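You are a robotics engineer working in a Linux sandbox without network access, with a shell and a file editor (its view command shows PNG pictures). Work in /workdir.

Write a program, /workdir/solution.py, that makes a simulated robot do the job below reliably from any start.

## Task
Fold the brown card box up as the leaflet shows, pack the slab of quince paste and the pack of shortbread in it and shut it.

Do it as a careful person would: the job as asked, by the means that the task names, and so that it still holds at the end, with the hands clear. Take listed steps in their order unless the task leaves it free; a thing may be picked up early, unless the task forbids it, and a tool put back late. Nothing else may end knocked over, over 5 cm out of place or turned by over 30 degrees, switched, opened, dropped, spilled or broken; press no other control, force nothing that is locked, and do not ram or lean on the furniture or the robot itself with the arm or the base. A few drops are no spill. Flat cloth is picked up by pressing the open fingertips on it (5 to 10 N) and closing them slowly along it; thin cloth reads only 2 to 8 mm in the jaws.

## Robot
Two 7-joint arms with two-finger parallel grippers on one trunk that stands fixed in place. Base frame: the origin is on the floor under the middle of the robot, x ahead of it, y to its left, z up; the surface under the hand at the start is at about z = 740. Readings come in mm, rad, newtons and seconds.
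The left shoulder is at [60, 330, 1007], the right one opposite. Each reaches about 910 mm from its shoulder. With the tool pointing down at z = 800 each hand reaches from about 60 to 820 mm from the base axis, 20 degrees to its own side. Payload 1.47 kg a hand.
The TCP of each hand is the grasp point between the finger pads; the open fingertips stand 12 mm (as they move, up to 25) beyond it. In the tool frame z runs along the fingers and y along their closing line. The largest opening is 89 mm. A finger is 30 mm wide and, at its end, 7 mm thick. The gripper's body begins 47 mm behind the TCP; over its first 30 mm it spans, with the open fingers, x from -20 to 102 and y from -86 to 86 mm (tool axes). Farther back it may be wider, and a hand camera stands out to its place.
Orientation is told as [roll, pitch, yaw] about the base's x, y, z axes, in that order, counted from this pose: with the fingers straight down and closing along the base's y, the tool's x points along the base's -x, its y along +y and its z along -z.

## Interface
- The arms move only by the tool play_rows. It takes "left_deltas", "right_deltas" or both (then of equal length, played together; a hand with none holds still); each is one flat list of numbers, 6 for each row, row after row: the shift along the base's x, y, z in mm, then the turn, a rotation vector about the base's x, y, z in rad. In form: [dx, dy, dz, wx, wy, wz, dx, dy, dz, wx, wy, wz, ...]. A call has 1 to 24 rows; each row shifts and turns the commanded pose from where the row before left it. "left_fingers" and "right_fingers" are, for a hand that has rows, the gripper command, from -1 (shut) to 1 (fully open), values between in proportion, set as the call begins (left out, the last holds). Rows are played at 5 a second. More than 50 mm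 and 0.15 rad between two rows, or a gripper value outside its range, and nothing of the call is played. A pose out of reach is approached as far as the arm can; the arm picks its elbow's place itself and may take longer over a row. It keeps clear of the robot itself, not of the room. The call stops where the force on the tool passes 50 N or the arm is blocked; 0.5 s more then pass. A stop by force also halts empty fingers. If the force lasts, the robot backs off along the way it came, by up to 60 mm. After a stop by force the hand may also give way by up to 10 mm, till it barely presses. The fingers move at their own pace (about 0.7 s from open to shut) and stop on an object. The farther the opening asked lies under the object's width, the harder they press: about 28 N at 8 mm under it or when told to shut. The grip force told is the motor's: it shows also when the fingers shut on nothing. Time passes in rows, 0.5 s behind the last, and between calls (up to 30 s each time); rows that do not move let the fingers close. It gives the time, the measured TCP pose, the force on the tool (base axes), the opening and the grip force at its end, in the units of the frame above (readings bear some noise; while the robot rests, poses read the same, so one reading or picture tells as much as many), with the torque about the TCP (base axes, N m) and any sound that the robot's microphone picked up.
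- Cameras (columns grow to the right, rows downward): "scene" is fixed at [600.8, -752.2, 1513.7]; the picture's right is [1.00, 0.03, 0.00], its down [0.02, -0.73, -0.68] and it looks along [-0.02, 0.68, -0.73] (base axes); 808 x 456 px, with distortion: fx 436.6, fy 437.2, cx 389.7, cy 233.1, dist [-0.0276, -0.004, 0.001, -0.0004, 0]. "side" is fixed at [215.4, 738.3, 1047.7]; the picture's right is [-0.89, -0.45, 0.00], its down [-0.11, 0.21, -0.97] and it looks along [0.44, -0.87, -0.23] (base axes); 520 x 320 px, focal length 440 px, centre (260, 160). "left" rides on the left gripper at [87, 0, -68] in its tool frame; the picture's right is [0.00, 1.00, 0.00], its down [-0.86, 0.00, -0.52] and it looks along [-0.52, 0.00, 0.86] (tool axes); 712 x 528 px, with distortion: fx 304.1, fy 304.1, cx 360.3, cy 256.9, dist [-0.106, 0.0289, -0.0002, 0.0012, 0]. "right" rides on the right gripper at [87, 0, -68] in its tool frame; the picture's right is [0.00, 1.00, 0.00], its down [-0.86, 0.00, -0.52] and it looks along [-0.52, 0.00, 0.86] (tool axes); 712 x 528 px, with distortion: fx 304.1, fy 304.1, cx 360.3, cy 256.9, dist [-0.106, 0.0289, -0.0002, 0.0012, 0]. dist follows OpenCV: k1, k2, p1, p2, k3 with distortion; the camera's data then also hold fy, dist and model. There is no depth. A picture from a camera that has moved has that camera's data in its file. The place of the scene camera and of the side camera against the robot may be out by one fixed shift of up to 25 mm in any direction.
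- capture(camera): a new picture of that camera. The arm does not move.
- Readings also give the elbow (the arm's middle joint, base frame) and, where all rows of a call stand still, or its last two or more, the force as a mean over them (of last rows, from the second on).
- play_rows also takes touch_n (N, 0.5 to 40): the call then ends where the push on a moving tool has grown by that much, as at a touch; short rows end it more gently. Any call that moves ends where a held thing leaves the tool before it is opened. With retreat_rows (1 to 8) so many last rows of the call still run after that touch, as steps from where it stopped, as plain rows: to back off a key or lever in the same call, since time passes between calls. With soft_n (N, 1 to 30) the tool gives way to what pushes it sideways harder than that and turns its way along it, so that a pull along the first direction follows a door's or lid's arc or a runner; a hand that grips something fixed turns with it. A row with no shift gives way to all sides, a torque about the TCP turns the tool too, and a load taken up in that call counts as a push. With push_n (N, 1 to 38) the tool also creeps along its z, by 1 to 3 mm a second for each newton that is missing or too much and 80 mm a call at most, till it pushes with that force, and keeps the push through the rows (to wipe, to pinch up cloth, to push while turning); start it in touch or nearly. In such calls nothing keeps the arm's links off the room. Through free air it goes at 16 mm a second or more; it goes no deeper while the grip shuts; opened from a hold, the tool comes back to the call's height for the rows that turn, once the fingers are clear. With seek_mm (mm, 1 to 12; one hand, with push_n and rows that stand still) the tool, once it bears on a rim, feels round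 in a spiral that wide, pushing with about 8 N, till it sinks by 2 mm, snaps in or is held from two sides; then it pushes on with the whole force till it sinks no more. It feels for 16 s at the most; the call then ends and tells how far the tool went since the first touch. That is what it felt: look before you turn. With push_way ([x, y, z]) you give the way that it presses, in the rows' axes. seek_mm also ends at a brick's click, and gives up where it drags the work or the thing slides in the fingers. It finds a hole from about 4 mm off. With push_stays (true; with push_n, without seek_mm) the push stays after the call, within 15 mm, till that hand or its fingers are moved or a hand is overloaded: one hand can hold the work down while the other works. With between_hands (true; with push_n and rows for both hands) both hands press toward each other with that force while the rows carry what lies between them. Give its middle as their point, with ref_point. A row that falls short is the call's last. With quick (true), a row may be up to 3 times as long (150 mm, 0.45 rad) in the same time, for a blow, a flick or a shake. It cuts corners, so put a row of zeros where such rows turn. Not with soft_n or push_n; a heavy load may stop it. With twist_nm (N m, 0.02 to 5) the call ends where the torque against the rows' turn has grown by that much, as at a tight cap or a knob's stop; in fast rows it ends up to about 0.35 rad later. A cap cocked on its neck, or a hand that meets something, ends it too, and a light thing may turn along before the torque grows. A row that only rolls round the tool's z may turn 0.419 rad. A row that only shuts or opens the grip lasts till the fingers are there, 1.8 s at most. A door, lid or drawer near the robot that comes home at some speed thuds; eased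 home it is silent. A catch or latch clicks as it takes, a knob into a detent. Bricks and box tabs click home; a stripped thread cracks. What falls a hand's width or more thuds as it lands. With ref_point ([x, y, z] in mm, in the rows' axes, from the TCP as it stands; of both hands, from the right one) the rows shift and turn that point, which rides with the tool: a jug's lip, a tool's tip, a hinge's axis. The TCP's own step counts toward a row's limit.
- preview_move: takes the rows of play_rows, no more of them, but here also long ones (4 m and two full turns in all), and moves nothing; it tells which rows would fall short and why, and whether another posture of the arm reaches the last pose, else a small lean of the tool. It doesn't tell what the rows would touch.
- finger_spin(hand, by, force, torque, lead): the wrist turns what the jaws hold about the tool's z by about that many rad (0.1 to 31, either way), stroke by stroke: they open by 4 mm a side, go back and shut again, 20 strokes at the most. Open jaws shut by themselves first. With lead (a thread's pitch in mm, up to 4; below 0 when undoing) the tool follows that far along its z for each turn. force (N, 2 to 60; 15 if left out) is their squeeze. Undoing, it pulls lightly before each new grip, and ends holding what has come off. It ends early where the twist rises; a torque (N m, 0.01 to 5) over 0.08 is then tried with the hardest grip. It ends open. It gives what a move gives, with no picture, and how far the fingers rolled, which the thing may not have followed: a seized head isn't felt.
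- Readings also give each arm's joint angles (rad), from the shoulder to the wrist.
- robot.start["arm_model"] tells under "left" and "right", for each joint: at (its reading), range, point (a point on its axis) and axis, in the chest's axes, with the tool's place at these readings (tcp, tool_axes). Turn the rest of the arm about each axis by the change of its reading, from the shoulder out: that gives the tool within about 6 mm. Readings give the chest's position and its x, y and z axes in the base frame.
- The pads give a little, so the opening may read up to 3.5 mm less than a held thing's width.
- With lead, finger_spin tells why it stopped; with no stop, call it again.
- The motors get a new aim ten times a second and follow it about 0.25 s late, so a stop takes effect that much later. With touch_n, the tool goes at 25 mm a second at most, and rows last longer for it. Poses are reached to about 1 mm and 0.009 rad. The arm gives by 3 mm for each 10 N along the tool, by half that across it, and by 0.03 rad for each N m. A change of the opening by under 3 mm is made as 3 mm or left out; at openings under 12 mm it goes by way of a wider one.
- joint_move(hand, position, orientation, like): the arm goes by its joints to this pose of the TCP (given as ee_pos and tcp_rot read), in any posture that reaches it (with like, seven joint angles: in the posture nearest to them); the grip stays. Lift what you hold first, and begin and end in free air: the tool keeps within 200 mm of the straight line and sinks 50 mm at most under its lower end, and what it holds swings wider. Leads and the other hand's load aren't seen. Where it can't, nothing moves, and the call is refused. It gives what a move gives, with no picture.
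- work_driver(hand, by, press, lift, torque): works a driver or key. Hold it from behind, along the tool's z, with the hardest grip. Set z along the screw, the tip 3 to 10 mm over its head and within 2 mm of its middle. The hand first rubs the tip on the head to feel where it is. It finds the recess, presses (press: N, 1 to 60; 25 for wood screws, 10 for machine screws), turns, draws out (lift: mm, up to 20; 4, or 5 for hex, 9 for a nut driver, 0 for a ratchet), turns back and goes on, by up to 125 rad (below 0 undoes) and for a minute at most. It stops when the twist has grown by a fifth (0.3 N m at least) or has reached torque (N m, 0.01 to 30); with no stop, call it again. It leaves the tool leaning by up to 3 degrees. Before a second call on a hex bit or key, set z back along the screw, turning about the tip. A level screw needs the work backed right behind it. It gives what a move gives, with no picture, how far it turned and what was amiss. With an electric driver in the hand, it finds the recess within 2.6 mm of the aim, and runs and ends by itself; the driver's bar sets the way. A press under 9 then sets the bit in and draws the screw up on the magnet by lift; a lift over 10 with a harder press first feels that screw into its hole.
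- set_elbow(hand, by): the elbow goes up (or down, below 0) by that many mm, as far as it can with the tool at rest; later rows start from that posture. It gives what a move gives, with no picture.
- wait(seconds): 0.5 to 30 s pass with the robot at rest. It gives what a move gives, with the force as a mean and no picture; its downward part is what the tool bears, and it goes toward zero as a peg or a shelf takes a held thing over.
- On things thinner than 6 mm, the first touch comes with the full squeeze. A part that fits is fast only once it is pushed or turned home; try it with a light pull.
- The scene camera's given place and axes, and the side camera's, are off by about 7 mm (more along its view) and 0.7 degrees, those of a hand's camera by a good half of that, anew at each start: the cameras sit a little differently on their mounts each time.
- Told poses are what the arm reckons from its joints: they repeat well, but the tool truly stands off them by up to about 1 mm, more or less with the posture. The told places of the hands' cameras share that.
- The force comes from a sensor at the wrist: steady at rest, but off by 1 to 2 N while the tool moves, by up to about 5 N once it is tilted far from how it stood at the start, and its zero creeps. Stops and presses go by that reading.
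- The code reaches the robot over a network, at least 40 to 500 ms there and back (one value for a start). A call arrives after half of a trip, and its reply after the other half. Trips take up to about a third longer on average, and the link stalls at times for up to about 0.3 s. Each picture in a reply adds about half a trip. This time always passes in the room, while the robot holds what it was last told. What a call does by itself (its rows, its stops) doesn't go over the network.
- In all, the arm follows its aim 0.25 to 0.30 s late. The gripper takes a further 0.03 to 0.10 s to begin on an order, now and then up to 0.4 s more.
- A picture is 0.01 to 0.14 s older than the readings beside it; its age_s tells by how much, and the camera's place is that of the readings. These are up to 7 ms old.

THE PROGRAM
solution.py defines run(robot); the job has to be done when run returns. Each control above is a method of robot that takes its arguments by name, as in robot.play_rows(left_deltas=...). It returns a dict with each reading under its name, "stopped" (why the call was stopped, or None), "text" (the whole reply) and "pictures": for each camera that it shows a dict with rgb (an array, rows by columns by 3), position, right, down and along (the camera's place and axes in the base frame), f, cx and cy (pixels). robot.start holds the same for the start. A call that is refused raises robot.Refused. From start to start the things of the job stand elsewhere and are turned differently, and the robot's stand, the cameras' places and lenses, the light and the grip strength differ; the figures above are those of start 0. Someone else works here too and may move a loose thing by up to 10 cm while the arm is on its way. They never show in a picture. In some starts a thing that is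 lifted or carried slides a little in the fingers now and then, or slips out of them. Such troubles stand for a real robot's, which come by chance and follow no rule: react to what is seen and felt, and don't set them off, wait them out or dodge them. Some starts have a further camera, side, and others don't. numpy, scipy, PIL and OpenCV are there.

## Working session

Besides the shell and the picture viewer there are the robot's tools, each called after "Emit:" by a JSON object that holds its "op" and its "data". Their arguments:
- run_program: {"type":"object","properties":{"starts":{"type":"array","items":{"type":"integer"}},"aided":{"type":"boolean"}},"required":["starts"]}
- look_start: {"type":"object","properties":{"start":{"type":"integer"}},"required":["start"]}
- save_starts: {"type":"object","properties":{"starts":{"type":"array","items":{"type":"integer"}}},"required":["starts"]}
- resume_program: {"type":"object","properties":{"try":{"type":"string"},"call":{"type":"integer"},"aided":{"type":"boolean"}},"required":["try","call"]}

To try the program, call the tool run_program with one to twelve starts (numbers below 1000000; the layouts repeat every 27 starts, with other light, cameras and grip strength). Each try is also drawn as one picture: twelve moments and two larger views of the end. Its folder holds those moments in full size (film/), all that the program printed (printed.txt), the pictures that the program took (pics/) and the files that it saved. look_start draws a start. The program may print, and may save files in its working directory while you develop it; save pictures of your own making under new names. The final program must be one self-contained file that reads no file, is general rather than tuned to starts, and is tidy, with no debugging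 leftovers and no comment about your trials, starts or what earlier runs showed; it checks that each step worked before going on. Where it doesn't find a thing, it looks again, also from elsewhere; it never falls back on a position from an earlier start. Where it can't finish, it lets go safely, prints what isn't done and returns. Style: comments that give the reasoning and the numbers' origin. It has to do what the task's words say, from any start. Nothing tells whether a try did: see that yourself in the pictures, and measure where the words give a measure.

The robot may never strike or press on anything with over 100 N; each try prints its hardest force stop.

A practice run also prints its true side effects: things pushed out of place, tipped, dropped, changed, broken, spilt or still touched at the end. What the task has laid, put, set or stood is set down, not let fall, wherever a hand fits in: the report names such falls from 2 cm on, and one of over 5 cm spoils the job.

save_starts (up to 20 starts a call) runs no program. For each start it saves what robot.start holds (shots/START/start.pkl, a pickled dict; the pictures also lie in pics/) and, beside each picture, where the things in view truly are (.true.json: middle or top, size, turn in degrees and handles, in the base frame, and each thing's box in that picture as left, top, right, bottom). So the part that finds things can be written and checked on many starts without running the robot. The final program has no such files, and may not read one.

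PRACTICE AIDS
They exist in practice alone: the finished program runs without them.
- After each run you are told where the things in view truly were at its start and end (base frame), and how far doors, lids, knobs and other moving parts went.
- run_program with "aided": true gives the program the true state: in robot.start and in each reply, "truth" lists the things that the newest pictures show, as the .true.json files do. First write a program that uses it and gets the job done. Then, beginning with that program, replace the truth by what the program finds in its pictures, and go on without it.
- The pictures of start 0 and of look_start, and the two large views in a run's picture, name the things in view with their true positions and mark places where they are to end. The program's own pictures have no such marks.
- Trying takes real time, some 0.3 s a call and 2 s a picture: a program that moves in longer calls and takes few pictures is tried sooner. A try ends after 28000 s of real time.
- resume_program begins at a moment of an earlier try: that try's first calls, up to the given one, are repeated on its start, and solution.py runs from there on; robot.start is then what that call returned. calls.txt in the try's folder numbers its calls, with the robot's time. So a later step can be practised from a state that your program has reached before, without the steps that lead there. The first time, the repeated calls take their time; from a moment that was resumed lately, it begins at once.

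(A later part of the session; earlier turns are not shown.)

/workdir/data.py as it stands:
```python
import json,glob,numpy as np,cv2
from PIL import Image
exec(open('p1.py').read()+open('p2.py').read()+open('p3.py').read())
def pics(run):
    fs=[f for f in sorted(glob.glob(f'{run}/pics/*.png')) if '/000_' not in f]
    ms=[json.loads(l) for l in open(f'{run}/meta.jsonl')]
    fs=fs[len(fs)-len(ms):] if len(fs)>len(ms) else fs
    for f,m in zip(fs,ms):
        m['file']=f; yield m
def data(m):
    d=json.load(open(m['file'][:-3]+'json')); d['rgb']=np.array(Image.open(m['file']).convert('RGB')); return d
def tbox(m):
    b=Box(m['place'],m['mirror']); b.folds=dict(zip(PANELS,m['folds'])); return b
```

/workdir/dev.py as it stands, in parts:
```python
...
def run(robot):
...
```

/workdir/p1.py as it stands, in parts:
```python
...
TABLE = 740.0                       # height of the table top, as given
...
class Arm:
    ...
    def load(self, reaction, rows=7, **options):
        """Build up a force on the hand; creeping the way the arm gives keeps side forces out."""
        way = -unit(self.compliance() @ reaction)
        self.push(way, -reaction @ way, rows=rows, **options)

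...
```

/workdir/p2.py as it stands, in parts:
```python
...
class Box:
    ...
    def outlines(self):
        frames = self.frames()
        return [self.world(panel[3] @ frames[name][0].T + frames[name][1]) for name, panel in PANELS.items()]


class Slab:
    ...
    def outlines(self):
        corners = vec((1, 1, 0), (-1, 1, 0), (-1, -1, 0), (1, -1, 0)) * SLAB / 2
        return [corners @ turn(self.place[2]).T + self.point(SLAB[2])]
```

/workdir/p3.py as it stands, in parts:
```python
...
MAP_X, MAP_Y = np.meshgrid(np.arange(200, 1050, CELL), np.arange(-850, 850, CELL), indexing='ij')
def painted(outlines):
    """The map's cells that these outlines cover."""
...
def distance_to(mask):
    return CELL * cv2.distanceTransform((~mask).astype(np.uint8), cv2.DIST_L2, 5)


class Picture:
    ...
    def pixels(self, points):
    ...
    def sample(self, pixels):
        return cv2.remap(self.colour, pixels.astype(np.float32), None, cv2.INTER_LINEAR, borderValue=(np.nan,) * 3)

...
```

```bash
cd /workdir && cat p4.py
```

```text
# ------------------------------------------------------------------------------------------------
# The job

DWELL = 12.0    # s. A crease keeps half of its fold at once, and 0.59 of it if held for this long.
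FORK = 43.0     # opening of a hand that stands astride a corner of the blank
HOLD = 36.0     # the holding hand's press: the table's grip then outweighs most of a folding push


class Crease:
    """Hand poses round a level crease that lies on the table; `out` points along the flat panel."""

    def __init__(self, box, at, out, spin):
        self.box, self.at, self.out, self.spin = box, vec(*at, 0), vec(*out, 0), spin

    def outwards(self):
        return self.box.axes() @ self.out

    def pad(self, distance, height, lean=4.0, width=OPEN, which=1):
        """The tip of the outer pad (which=1) or of the inner one (-1), so far out and so high."""
        point = self.at + distance * self.out + height * UP
        return self.box.pose(point, self.spin, lean * self.out[:2], width, which * width / 2 * self.out[:2])

    def on_panel(self, angle, radius, lean, width, which=1, drop=0.0):
        """That pad's tip against its face of the panel, when the panel stands at `angle`."""
        distance, height = radius * polar(angle) + CARD / 2 * polar(angle - 90 * which)
        return self.pad(distance, height + CARD / 2 - drop, lean, width, which)


class Job:
    def __init__(self, robot):
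        self.rig = Rig(robot)
        self.eyes = Eyes(self.rig)
        self.box = Box()
        self.goods = [Slab('slab of quince paste'), Slab('pack of shortbread')]
        self.front_arm = self.lid_arm = None
        self.edge = self.bare = None

    # --- getting ready --------------------------------------------------------------------------

    def outlook(self, arm):
        """High over the table, with the camera looking nearly straight down."""
        return vec(520, 250 * arm.side, TABLE + 370, 0, -24, 0)

    def find_all(self):
        arms = self.rig.left, self.rig.right
        self.rig.play({arm: arm.path(np.r_[arm.aim[:2], TABLE + 370, arm.aim[3:]],
                                     np.r_[450, 300 * arm.side, TABLE + 370, arm.aim[3:]]) for arm in arms})
        for arm in arms:
            arm.unwind(self.outlook(arm))
        self.survey()
        self.front_arm, self.lid_arm = arms[::-1] if self.box.mirror > 0 else arms

    def work_place(self):
        """Near the edge, so that the far side is in reach and clear of the leaflet."""
        return vec(np.clip(585, self.edge + 90, self.edge + 108), -120 * self.box.mirror, 0)

    def nearer_arm(self, slab):
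        return self.rig.left if slab.place[1] > self.box.place[1] + 74 * self.box.mirror else self.rig.right

    def slide_slab(self, arm, slab, target):
        """Drag a slab by its top: the pads grip it better than the table does."""
        lean = arm.lean_to_reach(slab.place)
        arm.travel(hand_pose(slab.point(110), 0, lean), 150, width=OPEN)
        if not self.approach(arm, slab, lambda height: hand_pose(slab.point(height), 0, lean), (90, 45)):
            return
        arm.move(hand_pose(slab.point(SLAB[2] + 12), 0, lean), width=0, step=8)
        if arm.touch(hand_pose(slab.point(SLAB[2] - 5), 0, lean)):
            arm.load(6 * UP, rows=4)
            arm.push(-UP, 6, arm.path(shifted(arm.aim, np.r_[target - slab.place[:2], 0]), step=10))
            slab.place[:2] = target
        arm.let_off(60 * UP)

    def clear_the_way(self):
        """Slide each of the goods out of the ground that the blank and the fingers will sweep."""
        for _ in range(6):
            stages = np.linspace(self.box.place, self.work_place(), 12)
            room = distance_to(painted([o for place in stages for o in Box(place, self.box.mirror).outlines()]))
            in_the_way = [slab for slab in self.goods if room[painted(slab.outlines())].min() < 30]
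            if not in_the_way:
                return
            slab = in_the_way[0]
            arm = self.nearer_arm(slab)
            free = self.bare | (distance_to(painted(slab.outlines())) < 25)
            radius = np.linalg.norm(SLAB[:2]) / 2
            fits = (room > radius + 40) & (distance_to(~free) > radius + 10)
            fits &= np.hypot(MAP_X - arm.shoulder[0], MAP_Y - arm.shoulder[1]) < 670
            fits &= (MAP_Y - slab.place[1]) * arm.side > -20
            if not fits.any():
                raise Failed(f'no free place for the {slab.name}')
            best = np.argmin(np.hypot(MAP_X - slab.place[0], MAP_Y - slab.place[1])[fits])
            self.slide_slab(arm, slab, vec(MAP_X[fits][best], MAP_Y[fits][best]))
            arm.travel(self.outlook(arm), 150, width=OPEN)
            self.survey()
        raise Failed('the goods could not be moved clear of the blank')

    def corner_fork(self, arm, su, sv):
        """Poses for a hand whose two fingertips stand on the table astride a corner of the blank's end.

        One fingertip is at the side edge; the other stays 3 mm off the end, for squeezed card buckles.
        """
        out = unit(vec(su, sv))
        middle = vec(57 * su, 339) if sv > 0 else vec(65 * su, -190.5)
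        lean = np.linalg.norm(arm.lean_to_reach(self.box.world((*(middle + 30 * out), 0))))
        lean = -1.2 * lean * su * out       # only along the fingers' width, so that both tips stay down

        def at(place, back=0.0, height=0.0):
            point = (*(middle + back * out), height)
            return Box(place, self.box.mirror).pose(point, 45 * su * sv, lean, FORK, -FINGER_WIDE / 2 * out)
        return at

    def place_blank(self):
        """Push the blank to the work place by two corners; fingertips on top of it would only slip."""
        for _ in range(5):
            self.clear_the_way()
            start, target = self.box.place.copy(), self.work_place()
            error = target - start
            if abs(error[0]) < 6 and abs(error[1]) < 15 and abs(error[2]) < 2:
                return
            # How far each end must go across the blank. Pushing one end swings the other back by 0.4 of it.
            across = error[:2] @ polar(start[2] + error[2] / 2) - self.box.mirror * np.radians(error[2]) * vec(-175, 325)
            sides = np.where(across + 0.4 * across[::-1] > 0, -1, 1)
            forks = {arm: self.corner_fork(arm, su, sv) for arm, su, sv in zip((self.front_arm, self.lid_arm), sides, (-1, 1))}
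            self.rig.play({arm: arm.path(at(start, 18, 200), at(start, 18, 30), at(start, 18, 9), step=35)
                           for arm, at in forks.items()}, dict.fromkeys(forks, FORK))
            for arm, at in forks.items():
                arm.tare()
                # Just clear of the table. A corner may overhang it, and then the hand has nothing to touch.
                arm.move(shifted(arm.aim, 0.6 * UP) if arm.touch(at(start, 18, -3)) else at(start, 18, 1.3))
            count = int(max(np.linalg.norm(error[:2]) / 8, abs(error[2]) / 1.5)) + 2
            stages = [(start, back) for back in (12, 6, 0)] + [(place, 0) for place in np.linspace(start, target, count)]
            stages += [(target, 0), (target, 5), (target, 10)]
            self.rig.play({arm: [arm.aim + at(*stage) - at(start, 18) for stage in stages] for arm, at in forks.items()},
                          touch_n=8.0)
            self.rig.play({arm: arm.path(shifted(arm.aim, 150 * UP), self.outlook(arm), step=40) for arm in forks})
            self.survey()
        raise Failed('the blank could not be slid to the work place')

    def calibrate(self):
        """Look at the blank from three sides with each hand; that shows how the cameras sit."""
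        for arm, other, views in ((self.lid_arm, self.front_arm, ((0, 90, 150, -90), (-10, 150, 200, 0), (0, 150, 120, 90))),
                                  (self.front_arm, self.lid_arm, ((0, -20, 120, 90), (-10, -30, 200, 0), (0, -30, 130, -90)))):
            self.park(other)
            for u, v, z, spin in views:
                arm.travel(self.box.pose((u, v, z), spin), 150, width=OPEN)
                self.look(arm, 'calib')

    def park(self, arm, spin=0.0):
        arm.travel(self.box.pose((-20, 450 if arm is self.lid_arm else -310, 200), spin), 170)

    # --- holding --------------------------------------------------------------------------------

    def hold(self, arm, v, lean, width=40.0, force=HOLD, level=None):
        """Press the card down at (0, v), leaning along v, away from where the other hand works."""
        if level is None:
            level = CARD + FINGER_WIDE / 2 * abs(polar(lean)[1])    # a leaning finger stands on its corner
        def at(height):
            return self.box.pose((0, v, level + height), 90 * np.sign(lean), (0, lean), width)
        arm.travel(at(90), 130, width=width)
        self.look(arm, 'prehold')
        arm.move(at(8), step=15)
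        if not arm.touch(at(-8), 3.0):
            raise Failed('the box was not under the holding hand')
        arm.press = force
        arm.load(force * UP, push_stays=True)

    def brace(self, holder, reaction):
        """Set the sideways force on the holding hand, so that a push does not shift the blank."""
        for _ in range(3):
            error = holder.force() - reaction
            if np.linalg.norm(error[:2]) < 2.5 and error[2] > 0.8 * holder.press:
                break
            aim = shifted(holder.aim, holder.compliance() @ (error * (1, 1, 0)))
            holder.attempt(*[aim] * 4, push_n=holder.press, push_way=[0.0, 0.0, -1.0], push_stays=True)

    # --- folding --------------------------------------------------------------------------------

    def meet_edge(self, arm, crease, length):
        """Set the outer pad down beside a flat panel and bring it up to the panel's edge."""
        arm.move(crease.pad(length + 7, 30), crease.pad(length + 7, 5), step=15, width=OPEN)
        arm.touch(crease.pad(length + 7, -2), step=1)
        arm.push(-crease.outwards(), 4)

    def prise(self, arm, holder, crease, length, force, angle):
        """No finger gets under flat card: press a pad against its edge and lift it by friction."""
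        out = crease.outwards()
        arm.travel(crease.pad(length + 7, 90), 110, width=OPEN)
        self.brace(holder, -7 * out)
        for _ in range(4):
            self.look(arm, 'preprise')
            self.meet_edge(arm, crease, length)
            arm.load(force * out, rows=5)
            arc = [shifted(arm.aim, length * ((polar(a)[0] - 1) * out + polar(a)[1] * UP)) for a in np.linspace(0, angle, 19)[1:]]
            arm.push(-out, force, arc)
            lifted = arm.force() @ out > 3
            arm.let_off(20 * out + (0 if lifted else 15) * UP)
            if lifted:
                self.brace(holder, -2 * out)
                self.look(arm, 'prised')
                return
            arm.move(crease.pad(length + 7, 90))
        raise Failed('a panel slipped off the pad each time')

    def fold_up(self, arm, holder, name, crease, length, over, radius, force):
        """Fold a flat panel up, and on to `over` degrees, from where it springs back to 0.59 of that."""
        width, lean = 35.0, 12.0
        self.prise(arm, holder, crease, length, force, 40)

        def pad(distance, height):
            return crease.pad(distance, height, lean, width)

        def on_panel(angle):
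            return crease.on_panel(angle, radius, lean * np.clip((over - angle) / (over - 90), 0, 1), width)

        arm.move(pad(length + 10, 45), pad(length + 10, 30), step=10, width=width)
        arm.move(pad(length + 8, 3), step=10)
        # The edge now stands clear of the table and rides up the pad, till the tip is behind the panel.
        arm.move(*[crease.on_panel(a, length - 2, lean, width, drop=9) for a in range(14, 47, 4)],
                 pad(0.43 * length, 0.58 * length), pad(0.25 * length, radius - 2), on_panel(90), step=7)
        arm.move(*[on_panel(a) for a in np.linspace(90, over, 9)], step=7)
        arm.move(*[shifted(arm.aim, (on_panel(over) - arm.pose())[:3])] * 2)   # make up what the arm gives
        self.rig.wait(DWELL)
        arm.reckon_aim()
        arm.move(*[crease.on_panel(a, radius, 0, width) for a in np.linspace(over, 85, 7)],
                 crease.pad(20, radius, 0, width), step=8)
        arm.move(crease.pad(20, 110, 0, width), step=15)
        self.box.folds[name] = 0.59 * over
        self.look(arm, 'folded')

    def fold_sides(self):
        self.park(self.front_arm, -90)
        self.hold(self.lid_arm, 45, 25)
        for su in (1, -1):
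            # Beyond 142 degrees the ears would be bent back by the panels that still lie flat.
            crease = Crease(self.box, (su * HALF, -45), (su, 0), -90)
            self.fold_up(self.front_arm, self.lid_arm, ('side', su), crease, WALL, 141, 42, 15)
        self.lid_arm.let_off(90 * UP)

    def fold_ear(self, su, sv, over):
        """Turn an ear with the nearly shut fingers as a fork: a push would only bend the side over."""
        arm = self.front_arm

        def at(angle, height=28):
            along, across = 38 * polar(angle)
            return self.box.pose((su * (HALF - across), sv * (EAR_HINGE + along), height), su * sv * (angle - 90))

        arm.travel(at(0, 95), 95, width=45)
        self.look(arm, 'preear')
        arm.move(at(0), step=15)
        arm.move(at(0), width=9)
        arm.move(*[at(a) for a in np.linspace(0, over, 22)])
        self.rig.wait(DWELL)
        arm.move(*[at(a) for a in np.linspace(over, 85, 9)])
        arm.move(at(85), at(85), at(85, 95), step=20, width=25)
        self.box.folds['ear', su, sv] = 0.56 * over
        self.look(arm, 'ear')

    def fold_ears(self):
        self.hold(self.lid_arm, 235, 25, force=25)
        for su, sv, over in ((-1, -1, 150), (1, -1, 150), (1, 1, 156), (-1, 1, 156)):
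            self.fold_ear(su, sv, over)
        self.park(self.front_arm)
        self.lid_arm.let_off(90 * UP)

    def raise_front(self, crease):
        """Stand the front wall up, with the wall top and the inner wall in line above it."""
        arm, length = self.front_arm, INNER_END - HALF
        self.prise(arm, self.lid_arm, Crease(self.box, (0, -146), (0, -1), 0), INNER_END - 146, 11, 50)
        # The edge has sprung back only part way, so a second stroke has the pad well below it.
        self.meet_edge(arm, crease, length)
        start, out = arm.aim, crease.outwards()
        arm.move(*[shifted(start, z * UP - out * (length - np.sqrt((length - min(4, z / 10)) ** 2 - (z + 4) ** 2)))
                   for z in range(4, 65, 4)])

        # A leaning finger slides in to the front wall itself: a push farther out would fold the wall top.
        def at(angle, radius, width=30.0):
            return crease.on_panel(angle, radius, np.clip(80 - angle, 0, 42), width)

        arm.move(*[crease.pad(distance, 64, lean) for distance, lean in zip(np.linspace(82, 76, 7), np.linspace(8, 42, 7))],
                 at(38, 75, OPEN), step=5)
        arm.move(at(38, 72), step=8, width=30)
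        arm.move(at(38, 49), *[at(angle, 49) for angle in range(40, 96, 5)], step=7)
        self.rig.wait(3)

    def crease_wall_top(self, crease):
        """Crease the wall top by pulling the front wall out from under the fork that holds the inner wall.

        A crease softens once it gives, so of the two close ones only the first to give takes the
        fold. If that is the inner wall's, the wall cannot be rolled far enough for the tabs.
        """
        arm, width = self.front_arm, 16.0
        arm.move(crease.pad(8, 48, 0, 30), step=5)
        arm.move(crease.pad(8, 48, 0, width), crease.pad(8, 48, 0, width), step=3, width=width)
        arm.move(*[crease.on_panel(a, 47, -25 * min(1, (85 - a) / 70), width, -1) for a in np.linspace(85, 1, 24)])
        self.rig.wait(10)
        arm.move(crease.pad(42, 35, 0, width, -1), step=5)
        arm.move(arm.aim, width=60)
        arm.move(crease.pad(40, 120, 0, width, -1), step=10)
        self.box.folds.update(front=35.0, top=44.0)
        self.look(arm, 'walltop')

    def tuck_inner_wall(self, crease):
        """The inner finger rolls the inner wall over and down; the jaws then shut on the double wall."""
        arm, width = self.front_arm, 42.0

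        def behind(front, top, lean, gap=0.0):
            distance, height = WALL * polar(front) + 36 * polar(front + top) + (CARD / 2 + gap) * polar(front + top - 90)
            return crease.pad(distance, height + CARD / 2, lean, width, -1)

        arm.move(shifted(behind(35, 45, 40, 25), 60 * UP), width=width)
        arm.move(behind(35, 45, 40, 25), behind(35, 45, 40), step=10)
        arm.move(behind(60, 52, 40), behind(88, 60, 36), step=5)
        arm.move(behind(89, 75, 28), behind(90, 90, 20), step=3)
        arm.move(crease.pad(2, 44, 8, width), crease.pad(2, 36, 0, width), crease.pad(2, 6, 0, width), step=2, swing=2.3)
        # The tabs scrape over the base; the fingers rise as they shut, which lifts the inner wall a little.
        for width, height in ((30, 7), (22, 10), (16, 13), (10, 13), (0, 12)):
            arm.move(*[crease.pad(2, height, 0, max(width, 10))] * 4, width=width)
        # Pushed down as the grip eases, the pads slip and draw the inner wall's tabs into their slots.
        arm.move(shifted(arm.aim, -arm.compliance() @ (28 * UP)), step=3)
        arm.move(*[arm.aim] * 4, width=30)
        arm.move(crease.pad(2, 100, 0, 10))
        self.box.folds.update(front=90.0, top=72.0, inner=107.0)
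        self.look(arm, 'tucked')

    def press_tabs_home(self):
        arm = self.front_arm
        arm.move(self.box.pose((0, -81, RIM + 12), 0), width=0)
        arm.tare()
        arm.touch(self.box.pose((0, -81, RIM - 8), 0), 3.0)
        for force in (12, 20):
            if self.rig.heard.count('click') < 2:
                arm.load(force * UP, rows=8)
        arm.let_off(60 * UP)
        return self.rig.heard.count('click') >= 2

    def fold_front(self):
        self.hold(self.lid_arm, 50, 28, width=0, force=28)
        crease = Crease(self.box, (0, -HALF), (0, -1), 0)
        self.rig.heard = ''
        self.raise_front(crease)
        self.crease_wall_top(crease)
        self.tuck_inner_wall(crease)
        if not self.press_tabs_home():
            raise Failed('the tabs of the inner wall did not click into their slots')
        self.box.folds.update({name: 89.0 for name in PANELS if name[0] in ('side', 'ear')}, top=80.0, inner=99.0)
        self.look(self.front_arm, 'tray')
        self.park(self.front_arm, -90)
        self.lid_arm.let_off(110 * UP)

    def fold_wings_and_flap(self):
        """Crease them while the table still backs the lid.

        The wings must stand square by themselves to pass inside the side walls. The flap is left
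        springy, for only its push on the inner wall keeps the lid down.
        """
        self.park(self.lid_arm, 90)
        self.hold(self.front_arm, 165, -25)
        for su in (1, -1):
            crease = Crease(self.box, (su * LID_HALF, 255), (su, 0), 90)
            self.fold_up(self.lid_arm, self.front_arm, ('wing', su), crease, WING, 155, 34, 17)
        crease = Crease(self.box, (0, LID_END), (0, 1), 0)
        self.fold_up(self.lid_arm, self.front_arm, 'flap', crease, FLAP, 108, 37, 17)
        self.park(self.lid_arm)
        self.front_arm.let_off(120 * UP)

    def hold_front_wall(self):
        self.hold(self.front_arm, -HALF - CARD / 2, -30, force=20, level=RIM)

    def raise_back_wall(self):
        """Lift the lid by its flap. The pull keeps the lid's own crease straight, so the back wall's gives."""
        arm, flap = self.lid_arm, self.box.folds['flap']
        self.hold_front_wall()

        def at(angle, back=0.0):
            # The hand lags the flap a little, which spares the wrist and steadies the lid's crease.
            slope = 0.8 * angle + flap
            v, z = (HALF, CARD / 2) + (WALL + LID + min(1, angle / 10)) * polar(angle) + (18 + back) * polar(slope)
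            return self.box.pose((0, v, z), 0, (0, 90 - slope))

        arm.travel(at(0, 80), 130, width=36)
        self.look(arm, 'prepinch')
        arm.move(at(0), step=12)
        arm.move(at(0), width=0)
        arm.move(*[at(a) for a in np.linspace(0, 70, 25)[1:]])
        self.rig.wait(3)
        arm.move(*[at(a) for a in np.linspace(70, 28, 9)[1:]])
        arm.move(at(28), width=40)
        arm.move(at(28, 80))
        self.box.folds.update(back=23.0, flap=57.0)
        self.look(arm, 'backwall')
        self.park(arm)
        self.front_arm.let_off(90 * UP)
        self.park(self.front_arm)

    # --- packing --------------------------------------------------------------------------------

    def approach(self, arm, slab, pose_at, heights):
        """Come down over a slab in stages and look at each; False if it is no longer there."""
        for height in heights:
            arm.move(pose_at(height), step=20)
            before = slab.place.copy()
            if not self.look_at_slab(arm, slab) or np.linalg.norm((slab.place - before)[:2]) > 20:
                arm.move(shifted(arm.aim, 80 * UP))
                return False
        arm.tare()
        return True

    def grasp(self, arm, slab):
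        """Take a slab across its width; False if it was not where it had been seen."""
        def at(height):
            return hand_pose(slab.point(height), spin + wrapped(slab.place[2] - spin, 180), width=SLAB[1])

        spin = wrapped(slab.place[2], 180)
        arm.travel(at(110), 190, width=78)
        if not self.approach(arm, slab, at, (90, 32)):
            return False
        arm.move(at(26), step=8)
        if not arm.touch(at(4), 3.0, step=4):
            arm.move(at(4), width=SLAB[1] - 9)
            if abs(arm.read('width') - SLAB[1]) < 5:
                return True
        arm.move(arm.aim, width=78)
        arm.move(shifted(arm.aim, 100 * UP))
        return False

    def carry_in(self, arm, slab, v_down, v_end):
        """Carry a slab into the tray and set it down; False if it slipped out on the way."""
        def at(v, height):
            return self.box.pose((0, v, CARD + 4 + height), 0, width=SLAB[1])

        height = 165 if arm is self.lid_arm else 75     # over the raised lid, or over the front wall
        lifted = np.r_[arm.aim[:2], TABLE + 7 + height, arm.aim[3:]]
        for poses, step in (([shifted(arm.aim, 12 * UP)], 4), ([lifted, at(v_down, height), at(v_down, 70)], 20)):
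            if arm.attempt(*poses, step=step, carrying=True) or arm.read('width') < SLAB[1] - 5:
                return False
        self.look(arm, 'inhand')
        arm.tare()
        arm.attempt(at(v_down, 4), step=5, touch_n=4.0, carrying=True)
        arm.attempt(shifted(arm.aim, (v_end - v_down) * self.box.axes()[:, 1]), step=4, carrying=True)
        arm.touch(at(v_end, -4), step=1.5)
        arm.move(arm.aim, width=SLAB[1] + 7)
        arm.move(shifted(arm.aim, 100 * UP), step=20)
        self.look(arm, 'placed')
        return True

    def pack(self, slab, v_down, v_end):
        for _ in range(6):
            arm = self.nearer_arm(slab)
            out = slab.place[:2] - arm.shoulder
            if np.linalg.norm(out) > 700:
                self.slide_slab(arm, slab, arm.shoulder + 660 * unit(out))
            elif self.grasp(arm, slab) and self.carry_in(arm, slab, v_down, v_end):
                self.park(arm)
                return
            arm.travel(self.outlook(arm), 200, width=OPEN)
            self.survey([arm])
        raise Failed(f'the {slab.name} is not packed')

    def pack_goods(self):
        # The hand's links keep the first slab 20 mm from the front; the second nudges it on.
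        self.pack(self.goods[0], -18, -19)
        self.pack(self.goods[1], 48, 38)

    # --- shutting -------------------------------------------------------------------------------

    def on_lid(self, gape, along, off=CARD / 2):
        """(v, z) of a place on the lid when it is `gape` degrees from shut and the back wall stands."""
        return (HALF, WALL + CARD / 2) + along * polar(180 - gape) + off * polar(90 - gape)

    def shut_lid(self):
        """The lid hand swings the lid over and backs the back wall; the other hand tucks the flap in."""
        arm, other = self.lid_arm, self.front_arm

        def pusher(point, lean=30.0):
            return self.box.pose((0, *point), 0, (0, lean), OPEN, (0, -OPEN / 2 - FINGER_THICK))

        def behind_lid(angle, radius):
            return pusher((HALF, CARD / 2) + radius * polar(angle) + CARD / 2 * polar(angle - 90))

        def closing(gape):
            # Low down, the hand turns with the lid and its rear finger stands just behind the back wall.
            lean = min(30, gape + 8)
            low = ((OPEN + FINGER_THICK) * polar(lean)[0] - 3) / polar(min(gape, 22))[0]
            return pusher(self.on_lid(gape, np.interp(gape, (45, 80), (low, 131))), lean)

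        def guide(point):
            return self.box.pose((0, *point), -90, (0, -30), 40, (0, FINGER_WIDE / 2))

        def on_flap(fold):
            return guide(self.on_lid(22, LID, 0) + 32 * polar(158 + fold) + CARD / 2 * polar(68 + fold))

        self.hold_front_wall()
        arm.travel(pusher((350, 200)), 200, width=OPEN)
        self.look(arm, 'preshut')
        arm.move(pusher((335, 55)), step=20)
        arm.move(pusher((275, 55)), *[behind_lid(*at) for at in ((35, 198), (50, 193), (60, 190), (75, 188), (90, 186))], step=11)
        arm.move(*[closing(gape) for gape in np.arange(85, 32, -2.5)])
        other.let_off(self.box.axes() @ (0, -45, 80))
        arm.move(*[closing(gape) for gape in range(32, 21, -2)])
        other.move(on_flap(30), step=10)
        other.move(*[on_flap(fold) for fold in np.linspace(30, 105, 16)])
        gapes = np.linspace(21, 12, 10)
        self.rig.play({arm: [closing(gape) for gape in gapes],
                       other: [guide((-70.5, np.interp(gape, (17, 22), (71, 85)))) for gape in gapes]})
        other.move(guide((-85, 75)), guide((-130, 130)), step=6)
        arm.move(*[closing(gape) for gape in range(11, -2, -1)])
        self.rig.wait(5)
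        arm.move(shifted(arm.aim, self.box.axes() @ (0, 6, 12)), step=2)
        arm.move(shifted(arm.aim, self.box.axes() @ (0, 40, 120)))
        self.box.folds.update(back=88.0, lid=93.0, flap=87.0)
        self.look(arm, 'shut')
        self.look(other, 'shut')
        self.park(other)
        self.park(arm)

    def steps(self):
        return [self.find_all, self.place_blank, self.calibrate, self.fold_sides, self.fold_ears, self.fold_front,
                self.fold_wings_and_flap, self.raise_back_wall, self.pack_goods, self.shut_lid]
```

```bash
cd /workdir; ls runs | tail -20; cat vis.py mont.py l.sh; nproc; free -g
```

```text
039_start14
039_start2
040_start14
040_start2
041_start14
041_start2
042_start18
042_start2
043_start18
044_start18
045_start2
046_start2
047_start2
048_start12
048_start14
048_start23
048_start24
048_start26
048_start7
049_start23
import json,numpy as np,cv2
from PIL import Image
def load(path):
    p=json.load(open(path[:-4]+'.json')); p['rgb']=np.array(Image.open(path).convert('RGB'))
    for k in('position','right','down','along'): p[k]=np.array(p[k],float)
    return p
def project(p,X):
    d=X-p['position'];z=d@p['along'];x=d@p['right']/z;y=d@p['down']/z
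    k1,k2,p1,p2,k3=p.get('dist',[0]*5);r=x*x+y*y;g=1+r*(k1+r*(k2+r*k3))
    return np.stack([p['cx']+p['f']*(x*g+2*p1*x*y+p2*(r+2*x*x)),p['cy']+p.get('fy',p['f'])*(y*g+p1*(r+2*y*y)+2*p2*x*y)],-1)
def rect(p,c,yaw,ur,vr,z=743,s=3):
    u=np.arange(ur[0],ur[1],1/s);v=np.arange(vr[0],vr[1],1/s)
    V,U=np.meshgrid(v,u);a=np.radians(yaw)
    X=np.stack([c[0]+U*np.cos(a)-V*np.sin(a),c[1]+U*np.sin(a)+V*np.cos(a),0*U+z],-1)
    q=project(p,X).astype('f4')
    return cv2.remap(p['rgb'],q[...,0],q[...,1],cv2.INTER_CUBIC)
import sys,glob
from PIL import Image,ImageDraw
# mont.py out ncols width files...
out,nc,w=sys.argv[1],int(sys.argv[2]),int(sys.argv[3]); fs=sys.argv[4:]
ims=[Image.open(f).convert('RGB') for f in fs]
ims=[i.resize((w,round(w*i.height/i.width)),Image.LANCZOS) for i in ims]
h=max(i.height for i in ims); nr=-(-len(ims)//nc)
W=Image.new('RGB',(w*nc,h*nr))
for k,(i,f) in enumerate(zip(ims,fs)):
    ImageDraw.Draw(i).text((3,3),f.split('/')[1][:18]+' '+f.split('/')[-1],fill=(255,255,0)); W.paste(i,(w*(k%nc),h*(k//nc)))
W.save(out)
tail -n ${1:-60} ${2:-$(ls -d runs/* | tail -1)}/log.txt | cut -c1-230 | sed 's/S[nf].\(8[0-9]\|90\) \?//g; s/E[nf][FB].\(8[0-9]\|9[012]\) \?//g; s/FR.\(89\|90\) TO.8[01] IN.9[89] \?/T /; s/-0\([ )]\)/0\1/g; s/ t0 / /'
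2
               total        used        free      shared  buff/cache   available
Mem:               3           0           3           0           0           3
Swap:              0           0           0
```

```bash
cd /workdir && python3 -c "
from data import *
for r in sorted(glob.glob('runs/04[2789]*')):
    try:
        ms=list(pics(r)); print(r,len(ms),' '.join(m['tag'][:5]+m['cam'][0] for m in ms)[:600])
    except Exception as e: print(r,e)
"
```

```text
runs/042_start18 35 survel surver slabl slabl survel surver survel surver calibr calibr calibr calibl calibl calibl prehor preprl prisel foldel preprl prisel foldel prehor preeal earl preeal earl preeal earl preeal earl prehor preprl prisel walltl tuckel
runs/042_start2 41 survel surver slabr slabr survel surver survel surver slabr slabr survel surver survel surver calibl calibl calibl calibr calibr calibr prehol preprr priser folder preprr priser folder prehol preear earr preear earr preear earr preear earr prehol preprr priser walltr tucker
runs/047_start2 27 survel surver prehor preprl prisel foldel preprl prisel foldel preprl prisel foldel prehor prepil backwl slabr slabr inhanr placer slabl slabl inhanl placel prehor preshl shutl shutr
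runs/048_start12 35 survel surver slabl slabl survel surver survel surver calibl calibl calibl calibr calibr calibr prehol preprr priser folder preprr priser folder prehol preear earr preear earr preear earr preear earr prehol preprr priser walltr tucker
runs/048_start14 61 survel surver slabl slabl survel surver survel surver calibr calibr calibr calibl calibl calibl prehor preprl prisel foldel preprl prisel foldel prehor preeal earl preeal earl preeal earl preeal earl prehor preprl prisel walltl tuckel trayl prehol preprr priser folder preprr priser folder preprr priser folder prehol prepir backwr slabr slabr inhanr placer slabl slabl inhanl placel prehol preshr shutr shutl
runs/048_start23 31 survel surver survel surver calibr calibr calibr calibl calibl calibl prehor preprl prisel foldel preprl prisel foldel prehor preeal earl preeal earl preeal earl preeal earl prehor preprl prisel walltl tuckel
runs/048_start24 65 survel surver slabl slabl survel surver slabl slabl survel surver survel surver calibl calibl calibl calibr calibr calibr prehol preprr priser folder preprr priser folder prehol preear earr preear earr preear earr preear earr prehol preprr priser walltr tucker trayr prehor preprl prisel foldel preprl prisel foldel preprl prisel foldel prehor prepil backwl slabr slabr inhanr placer slabl slabl inhanl placel prehor preshl shutl shutr
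runs/048_start26 20 survel surver slabl slabl survel surver survel surver survel surver calibl calibl calibl calibr calibr calibr prehol preprr priser folder
runs/048_start7 35 survel surver slabl slabl survel surver survel surver calibl calibl calibl calibr calibr calibr prehol preprr preprr priser folder preprr priser folder prehol preear earr preear earr preear earr preear earr prehol preprr priser walltr
runs/049_start23 6 prehor preprl prisel walltl tuckel trayl
```

```bash
cd /workdir && python3 -c "
from data import *
import subprocess
ms=list(pics('runs/048_start14'))
fs=[m['file'] for m in ms[:2]+ms[8:34]]
subprocess.run(['python3','mont.py','m.png','7','280']+fs)
print(json.load(open(fs[0][:-3]+'json')))
print(ms[0])
"
```

```text
{'position': [561.2, 250.1, 1229.6], 'right': [-0.0051, -1.0, -0.0017], 'down': [-0.9923, 0.0048, 0.1239], 'along': [-0.1239, 0.0023, -0.9923], 'f': 304.1, 'cx': 360.3, 'cy': 256.9, 'fy': 304.1, 'dist': [-0.106, 0.0289, -0.0002, 0.0012, 0], 'model': 'radial', 'age_s': 0.026}
{'n': 4, 'cam': 'left', 'tag': 'survey', 'place': [651.8203174720375, 76.73380058140359, -20.703360417477448], 'mirror': -1.0, 'folds': [0.0, -0.0, -0.0, -0.0, -0.0, 0.0, 0.0, -0.0, 0.0, -0.0, 0.0, -0.0, 0.0, -0.0, 0.0], 'T': {'': {'name': 'brown card box', 'centre': [652.0, 77.0, 741.0], 'size': [173.0, 173.0, 3.0], 'yaw': 159.0, 'tilt': 0, 'foot_top_z': [740.0, 743.0]}, 'slab of quince paste': {'name': 'slab of quince paste', 'centre': [681.0, -362.0, 748.0], 'size': [125.0, 52.0, 17.0], 'yaw': 16.0, 'tilt': 0, 'foot_top_z': [740.0, 757.0]}, 'inside': {'name': 'brown card box inside', 'top': [651.0, 75.0, 743.0], 'size': [146.0, 136.0], 'yaw': 159.0}, 'pack of shortbread': {'name': 'pack of shortbread', 'centre': [558.0, 351.0, 748.0], 'size': [125.0, 52.0, 17.0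], 'yaw': 162.0, 'tilt': 0, 'foot_top_z': [740.0, 757.0]}}, 'est': [0.0, 0.0, 0.0], 'estfolds': [0.0, 0.0, 0.0, 0.0, 0.0, 0.0, 0.0, 0.0, 0.0, 0.0, 0.0, 0.0, 0.0, 0.0, 0.0], 'arms': {'left': [[519.9939455386933, 250.16337652739776, 1110.2727764921922, -0.2058438879476796, -24.064072095247187, 0.08645424695794966], 88.9], 'right': [[519.4940576423081, -250.0662355861457, 1109.6728221466242, -0.0668279961534779, -24.064351998491734, -0.07970513494452601], 88.9]}, 'file': 'runs/048_start14/pics/005_left.png'}
```

View /workdir/m.png

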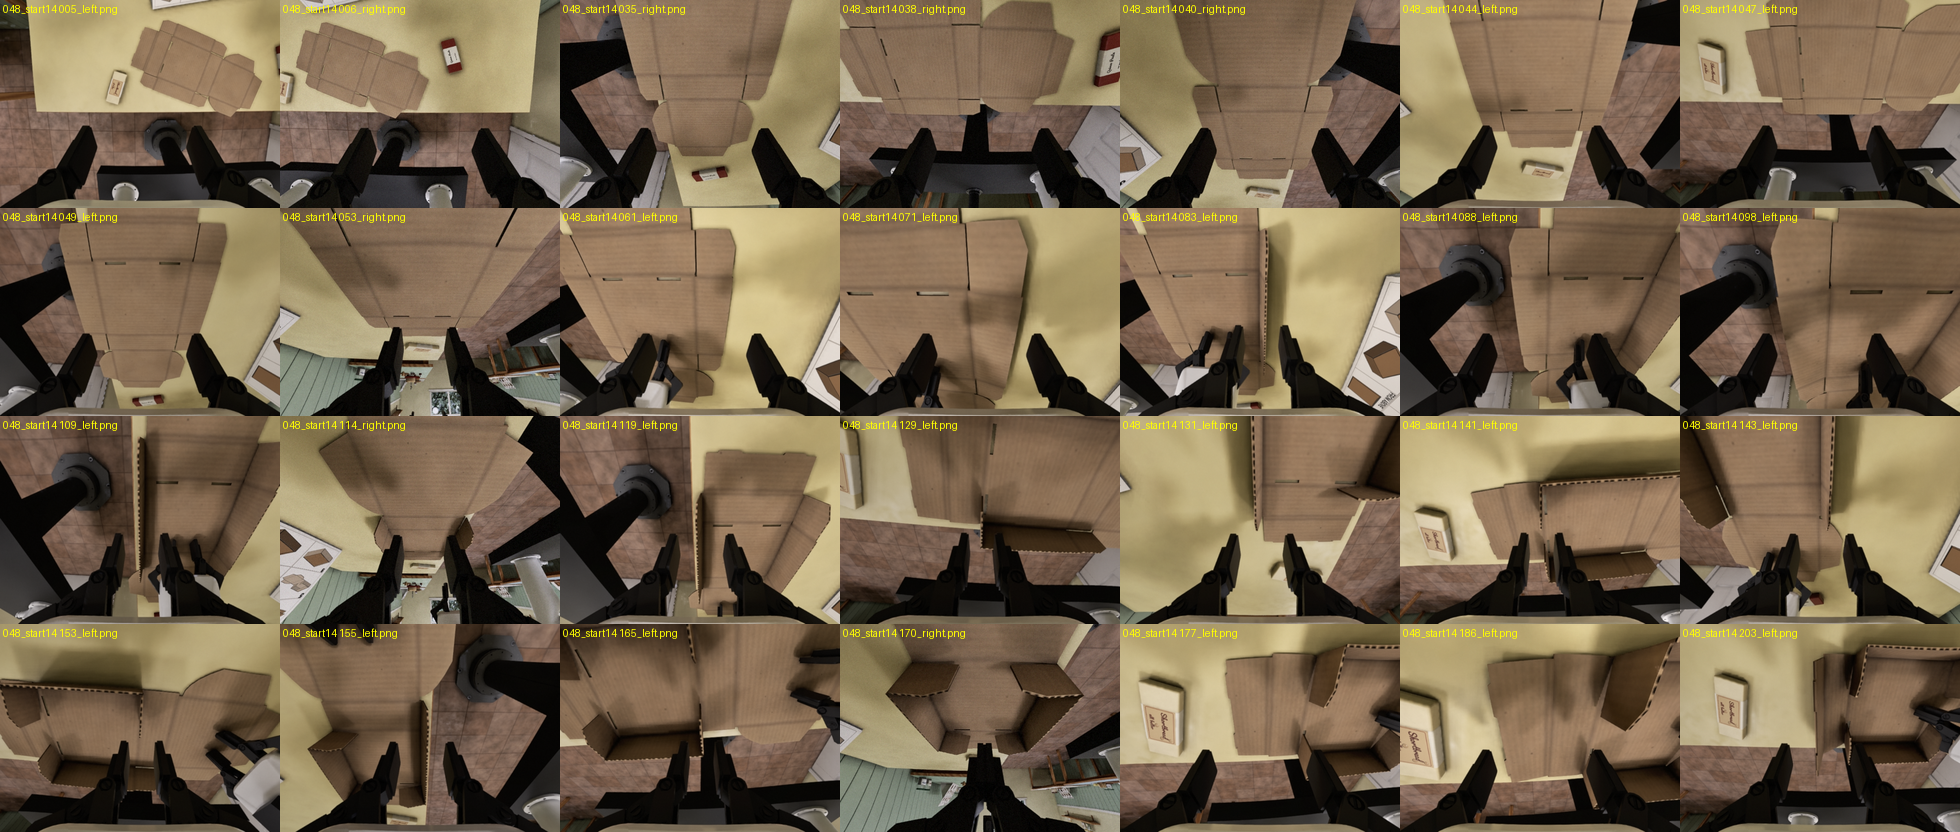

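```bash
cd /workdir && cat > t1.py <<'E'
from data import *
np.set_printoptions(precision=2,suppress=True,linewidth=200)
for r in ['runs/048_start14','runs/048_start24','runs/048_start7']:
    ms=list(pics(r)); prev=None; out=[]
    for m in ms:
        p=Picture(data(m)); b=tbox(m)
        v=p.sample(p.pixels(np.dstack([MAP_X,MAP_Y,np.full(MAP_X.shape,TABLE)])))
        d=distance_to(painted(b.outlines()))
        t=v[(d>20)&(d<150)&(MAP_X>520)]; t=t[(t[:,1]<-0.15)&(t[:,0]<0.15)&(t[:,2]>4.5)]
        c=v[(d==0)]; c=c[c[:,2]>4.2]
        pl=np.array(m['place']); dd=pl-(prev if prev is not None else pl); prev=pl
        out.append(f"{m['tag'][:6]}{m['cam'][0]} {np.median(t,0) if len(t)>30 else ''} {np.median(c,0) if len(c)>30 else ''} {dd.round(1) if abs(dd).max()>0.8 else ''}")
    print(r); print('\n'.join(out if r.endswith('14') else [o.split()[0]+o[o.rfind('['):] for o in out if not o.endswith(' ')]))
E
python3 t1.py 2>&1 | cut -c1-90; python3 -c "import cv2,scipy;print(cv2.__version__,scipy.__version__)"
```

```text
runs/048_start14
surveyl [ 0.08 -0.3   5.24] [ 0.2  -0.25  4.88] 
surveyr [ 0.08 -0.27  5.19] [ 0.19 -0.22  4.85] 
slabl [ 0.08 -0.25  5.22] [ 0.2  -0.24  4.85] 
slabl [ 0.09 -0.27  5.14] [ 0.2  -0.25  4.8 ] 
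surveyl [ 0.08 -0.3   5.29] [ 0.2  -0.25  4.93] 
surveyr [ 0.07 -0.27  5.17] [ 0.19 -0.22  4.81] 
surveyl [ 0.08 -0.29  5.32] [ 0.2  -0.24  4.93] [-92.1  40.7  21.1]
surveyr [ 0.07 -0.26  5.12] [ 0.19 -0.21  4.74] 
calibr [ 0.1  -0.35  4.97] [ 0.19 -0.22  4.79] 
calibr [ 0.1  -0.33  4.97] [ 0.19 -0.22  4.76] 
calibr [ 0.08 -0.28  5.09] [ 0.19 -0.22  4.76] 
calibl [ 0.09 -0.32  5.14] [ 0.2  -0.24  4.83] 
calibl [ 0.08 -0.27  5.18] [ 0.2  -0.24  4.82] 
calibl [ 0.08 -0.3   5.13] [ 0.2  -0.25  4.76] 
preholr [ 0.07 -0.25  5.17] [ 0.19 -0.21  4.78] 
prepril [ 0.1  -0.32  5.18] [ 0.2  -0.24  4.88] 
prisedl [ 0.1  -0.33  5.09] [ 0.2  -0.24  4.77] [-1.8 -0.   0.7]
foldedl [ 0.1  -0.33  5.17] [ 0.21 -0.24  4.86] 
prepril [ 0.09 -0.27  5.12] [ 0.21 -0.25  4.71] 
prisedl [ 0.12 -0.18  4.67] [ 0.21 -0.25  4.65] [ 1.7  0.  -0.9]
foldedl [ 0.08 -0.3   5.13] [ 0.21 -0.25  4.61] 
preholr [ 0.07 -0.25  5.21] [ 0.2  -0.22  4.75] [-1.3  0.  -0.1]
preearl [ 0.08 -0.27  5.26] [ 0.21 -0.25  4.77] 
earl [ 0.08 -0.25  5.11] [ 0.21 -0.25  4.69] 
preearl [ 0.08 -0.3   5.22] [ 0.21 -0.24  4.8 ] 
earl [ 0.08 -0.29  5.26] [ 0.21 -0.24  4.9 ] 
preearl [ 0.1  -0.34  5.12] [ 0.21 -0.24  4.82] 
earl [ 0.1  -0.32  5.07] [ 0.21 -0.24  4.71] 
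preearl [ 0.09 -0.32  5.07] [ 0.21 -0.25  4.64] 
earl  [ 0.21 -0.25  4.75] 
preholr [ 0.07 -0.26  5.12] [ 0.2  -0.21  4.68] 
prepril [ 0.09 -0.28  5.2 ] [ 0.21 -0.24  4.81] 
prisedl [ 0.1  -0.27  5.17] [ 0.21 -0.24  4.83] 
walltol [ 0.08 -0.28  5.18] [ 0.22 -0.25  4.63] 
tuckedl [ 0.08 -0.25  5.23] [ 0.22 -0.25  4.59] [-0.6  1.7  0.2]
trayl [ 0.08 -0.26  5.26] [ 0.22 -0.24  4.76] 
preholl [ 0.08 -0.3   5.19] [ 0.21 -0.25  4.82] [-0.1 -0.8 -0. ]
preprir [ 0.09 -0.3   5.04] [ 0.2  -0.23  4.65] 
prisedr [ 0.1  -0.32  5.03] [ 0.2  -0.23  4.67] [ 1.4 -0.3 -0.9]
foldedr [ 0.09 -0.3   5.05] [ 0.2  -0.23  4.67] 
preprir [ 0.08 -0.29  5.18] [ 0.21 -0.24  4.54] 
prisedr [ 0.06 -0.24  5.25] [ 0.22 -0.26  4.4 ] [-2.4  0.6  1.4]
foldedr [ 0.09 -0.3   5.06] [ 0.21 -0.24  4.46] 
preprir [ 0.11 -0.35  4.85] [ 0.2  -0.22  4.64] 
prisedr [ 0.12 -0.36  4.75] [ 0.2  -0.22  4.58] 
foldedr [ 0.11 -0.33  4.79] [ 0.2  -0.22  4.54] 
preholl [ 0.08 -0.3   5.21] [ 0.21 -0.24  4.75] 
prepinr [ 0.09 -0.29  5.01] [ 0.2  -0.21  4.7 ] 
backwar [ 0.11 -0.33  4.91] [ 0.2  -0.21  4.67] [-0.   2.8  0. ]
slabr [ 0.09 -0.27  5.09] [ 0.12 -0.34  4.78] [ 0.2 -4.2  0.2]
slabr [ 0.09 -0.28  4.98] [ 0.09 -0.28  5.04] 
inhandr [ 0.06 -0.21  5.21] [ 0.21 -0.22  4.63] 
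placedr [ 0.06 -0.22  5.21] [ 0.21 -0.22  4.67] 
slabl [ 0.07 -0.24  5.34]  
slabl [ 0.07 -0.24  5.21]  
inhandl [ 0.1  -0.32  5.14] [ 0.21 -0.25  4.77] 
placedl [ 0.08 -0.27  5.25] [ 0.2  -0.23  4.9 ] 
preholl [ 0.08 -0.31  5.15] [ 0.21 -0.24  4.76] 
preshur [ 0.08 -0.28  5.02] [ 0.15 -0.2   4.72] 
shutr [ 0.08 -0.27  5.1 ] [ 0.24 -0.26  4.69] 
shutl [ 0.09 -0.32  5.15] [ 0.28 -0.31  4.51] 
runs/048_start24
surveyl[ 29.1  57.  -11.1]
prisedr[-1.8 -0.3 -1. ]
prisedr[2.  0.7 0.9]
preholl[-1.5  0.8  0.1]
tuckedr[ 0.  -0.8  0.1]
prisedl[1.7 0.2 1. ]
prisedl[-2.  -0.9 -1.5]
preholr[-0.5 -0.8  0. ]
backwal[ 0.  -2.3  0. ]
slabr[-0.3  3.9 -0.1]
runs/048_start7
surveyl[-42.5 -26.5  14.8]
prisedr[-1.2  0.  -0.6]
prisedr[2.  0.2 0.8]
preholl[-1.1  0.7  0.1]
4.12.0 1.16.1
```

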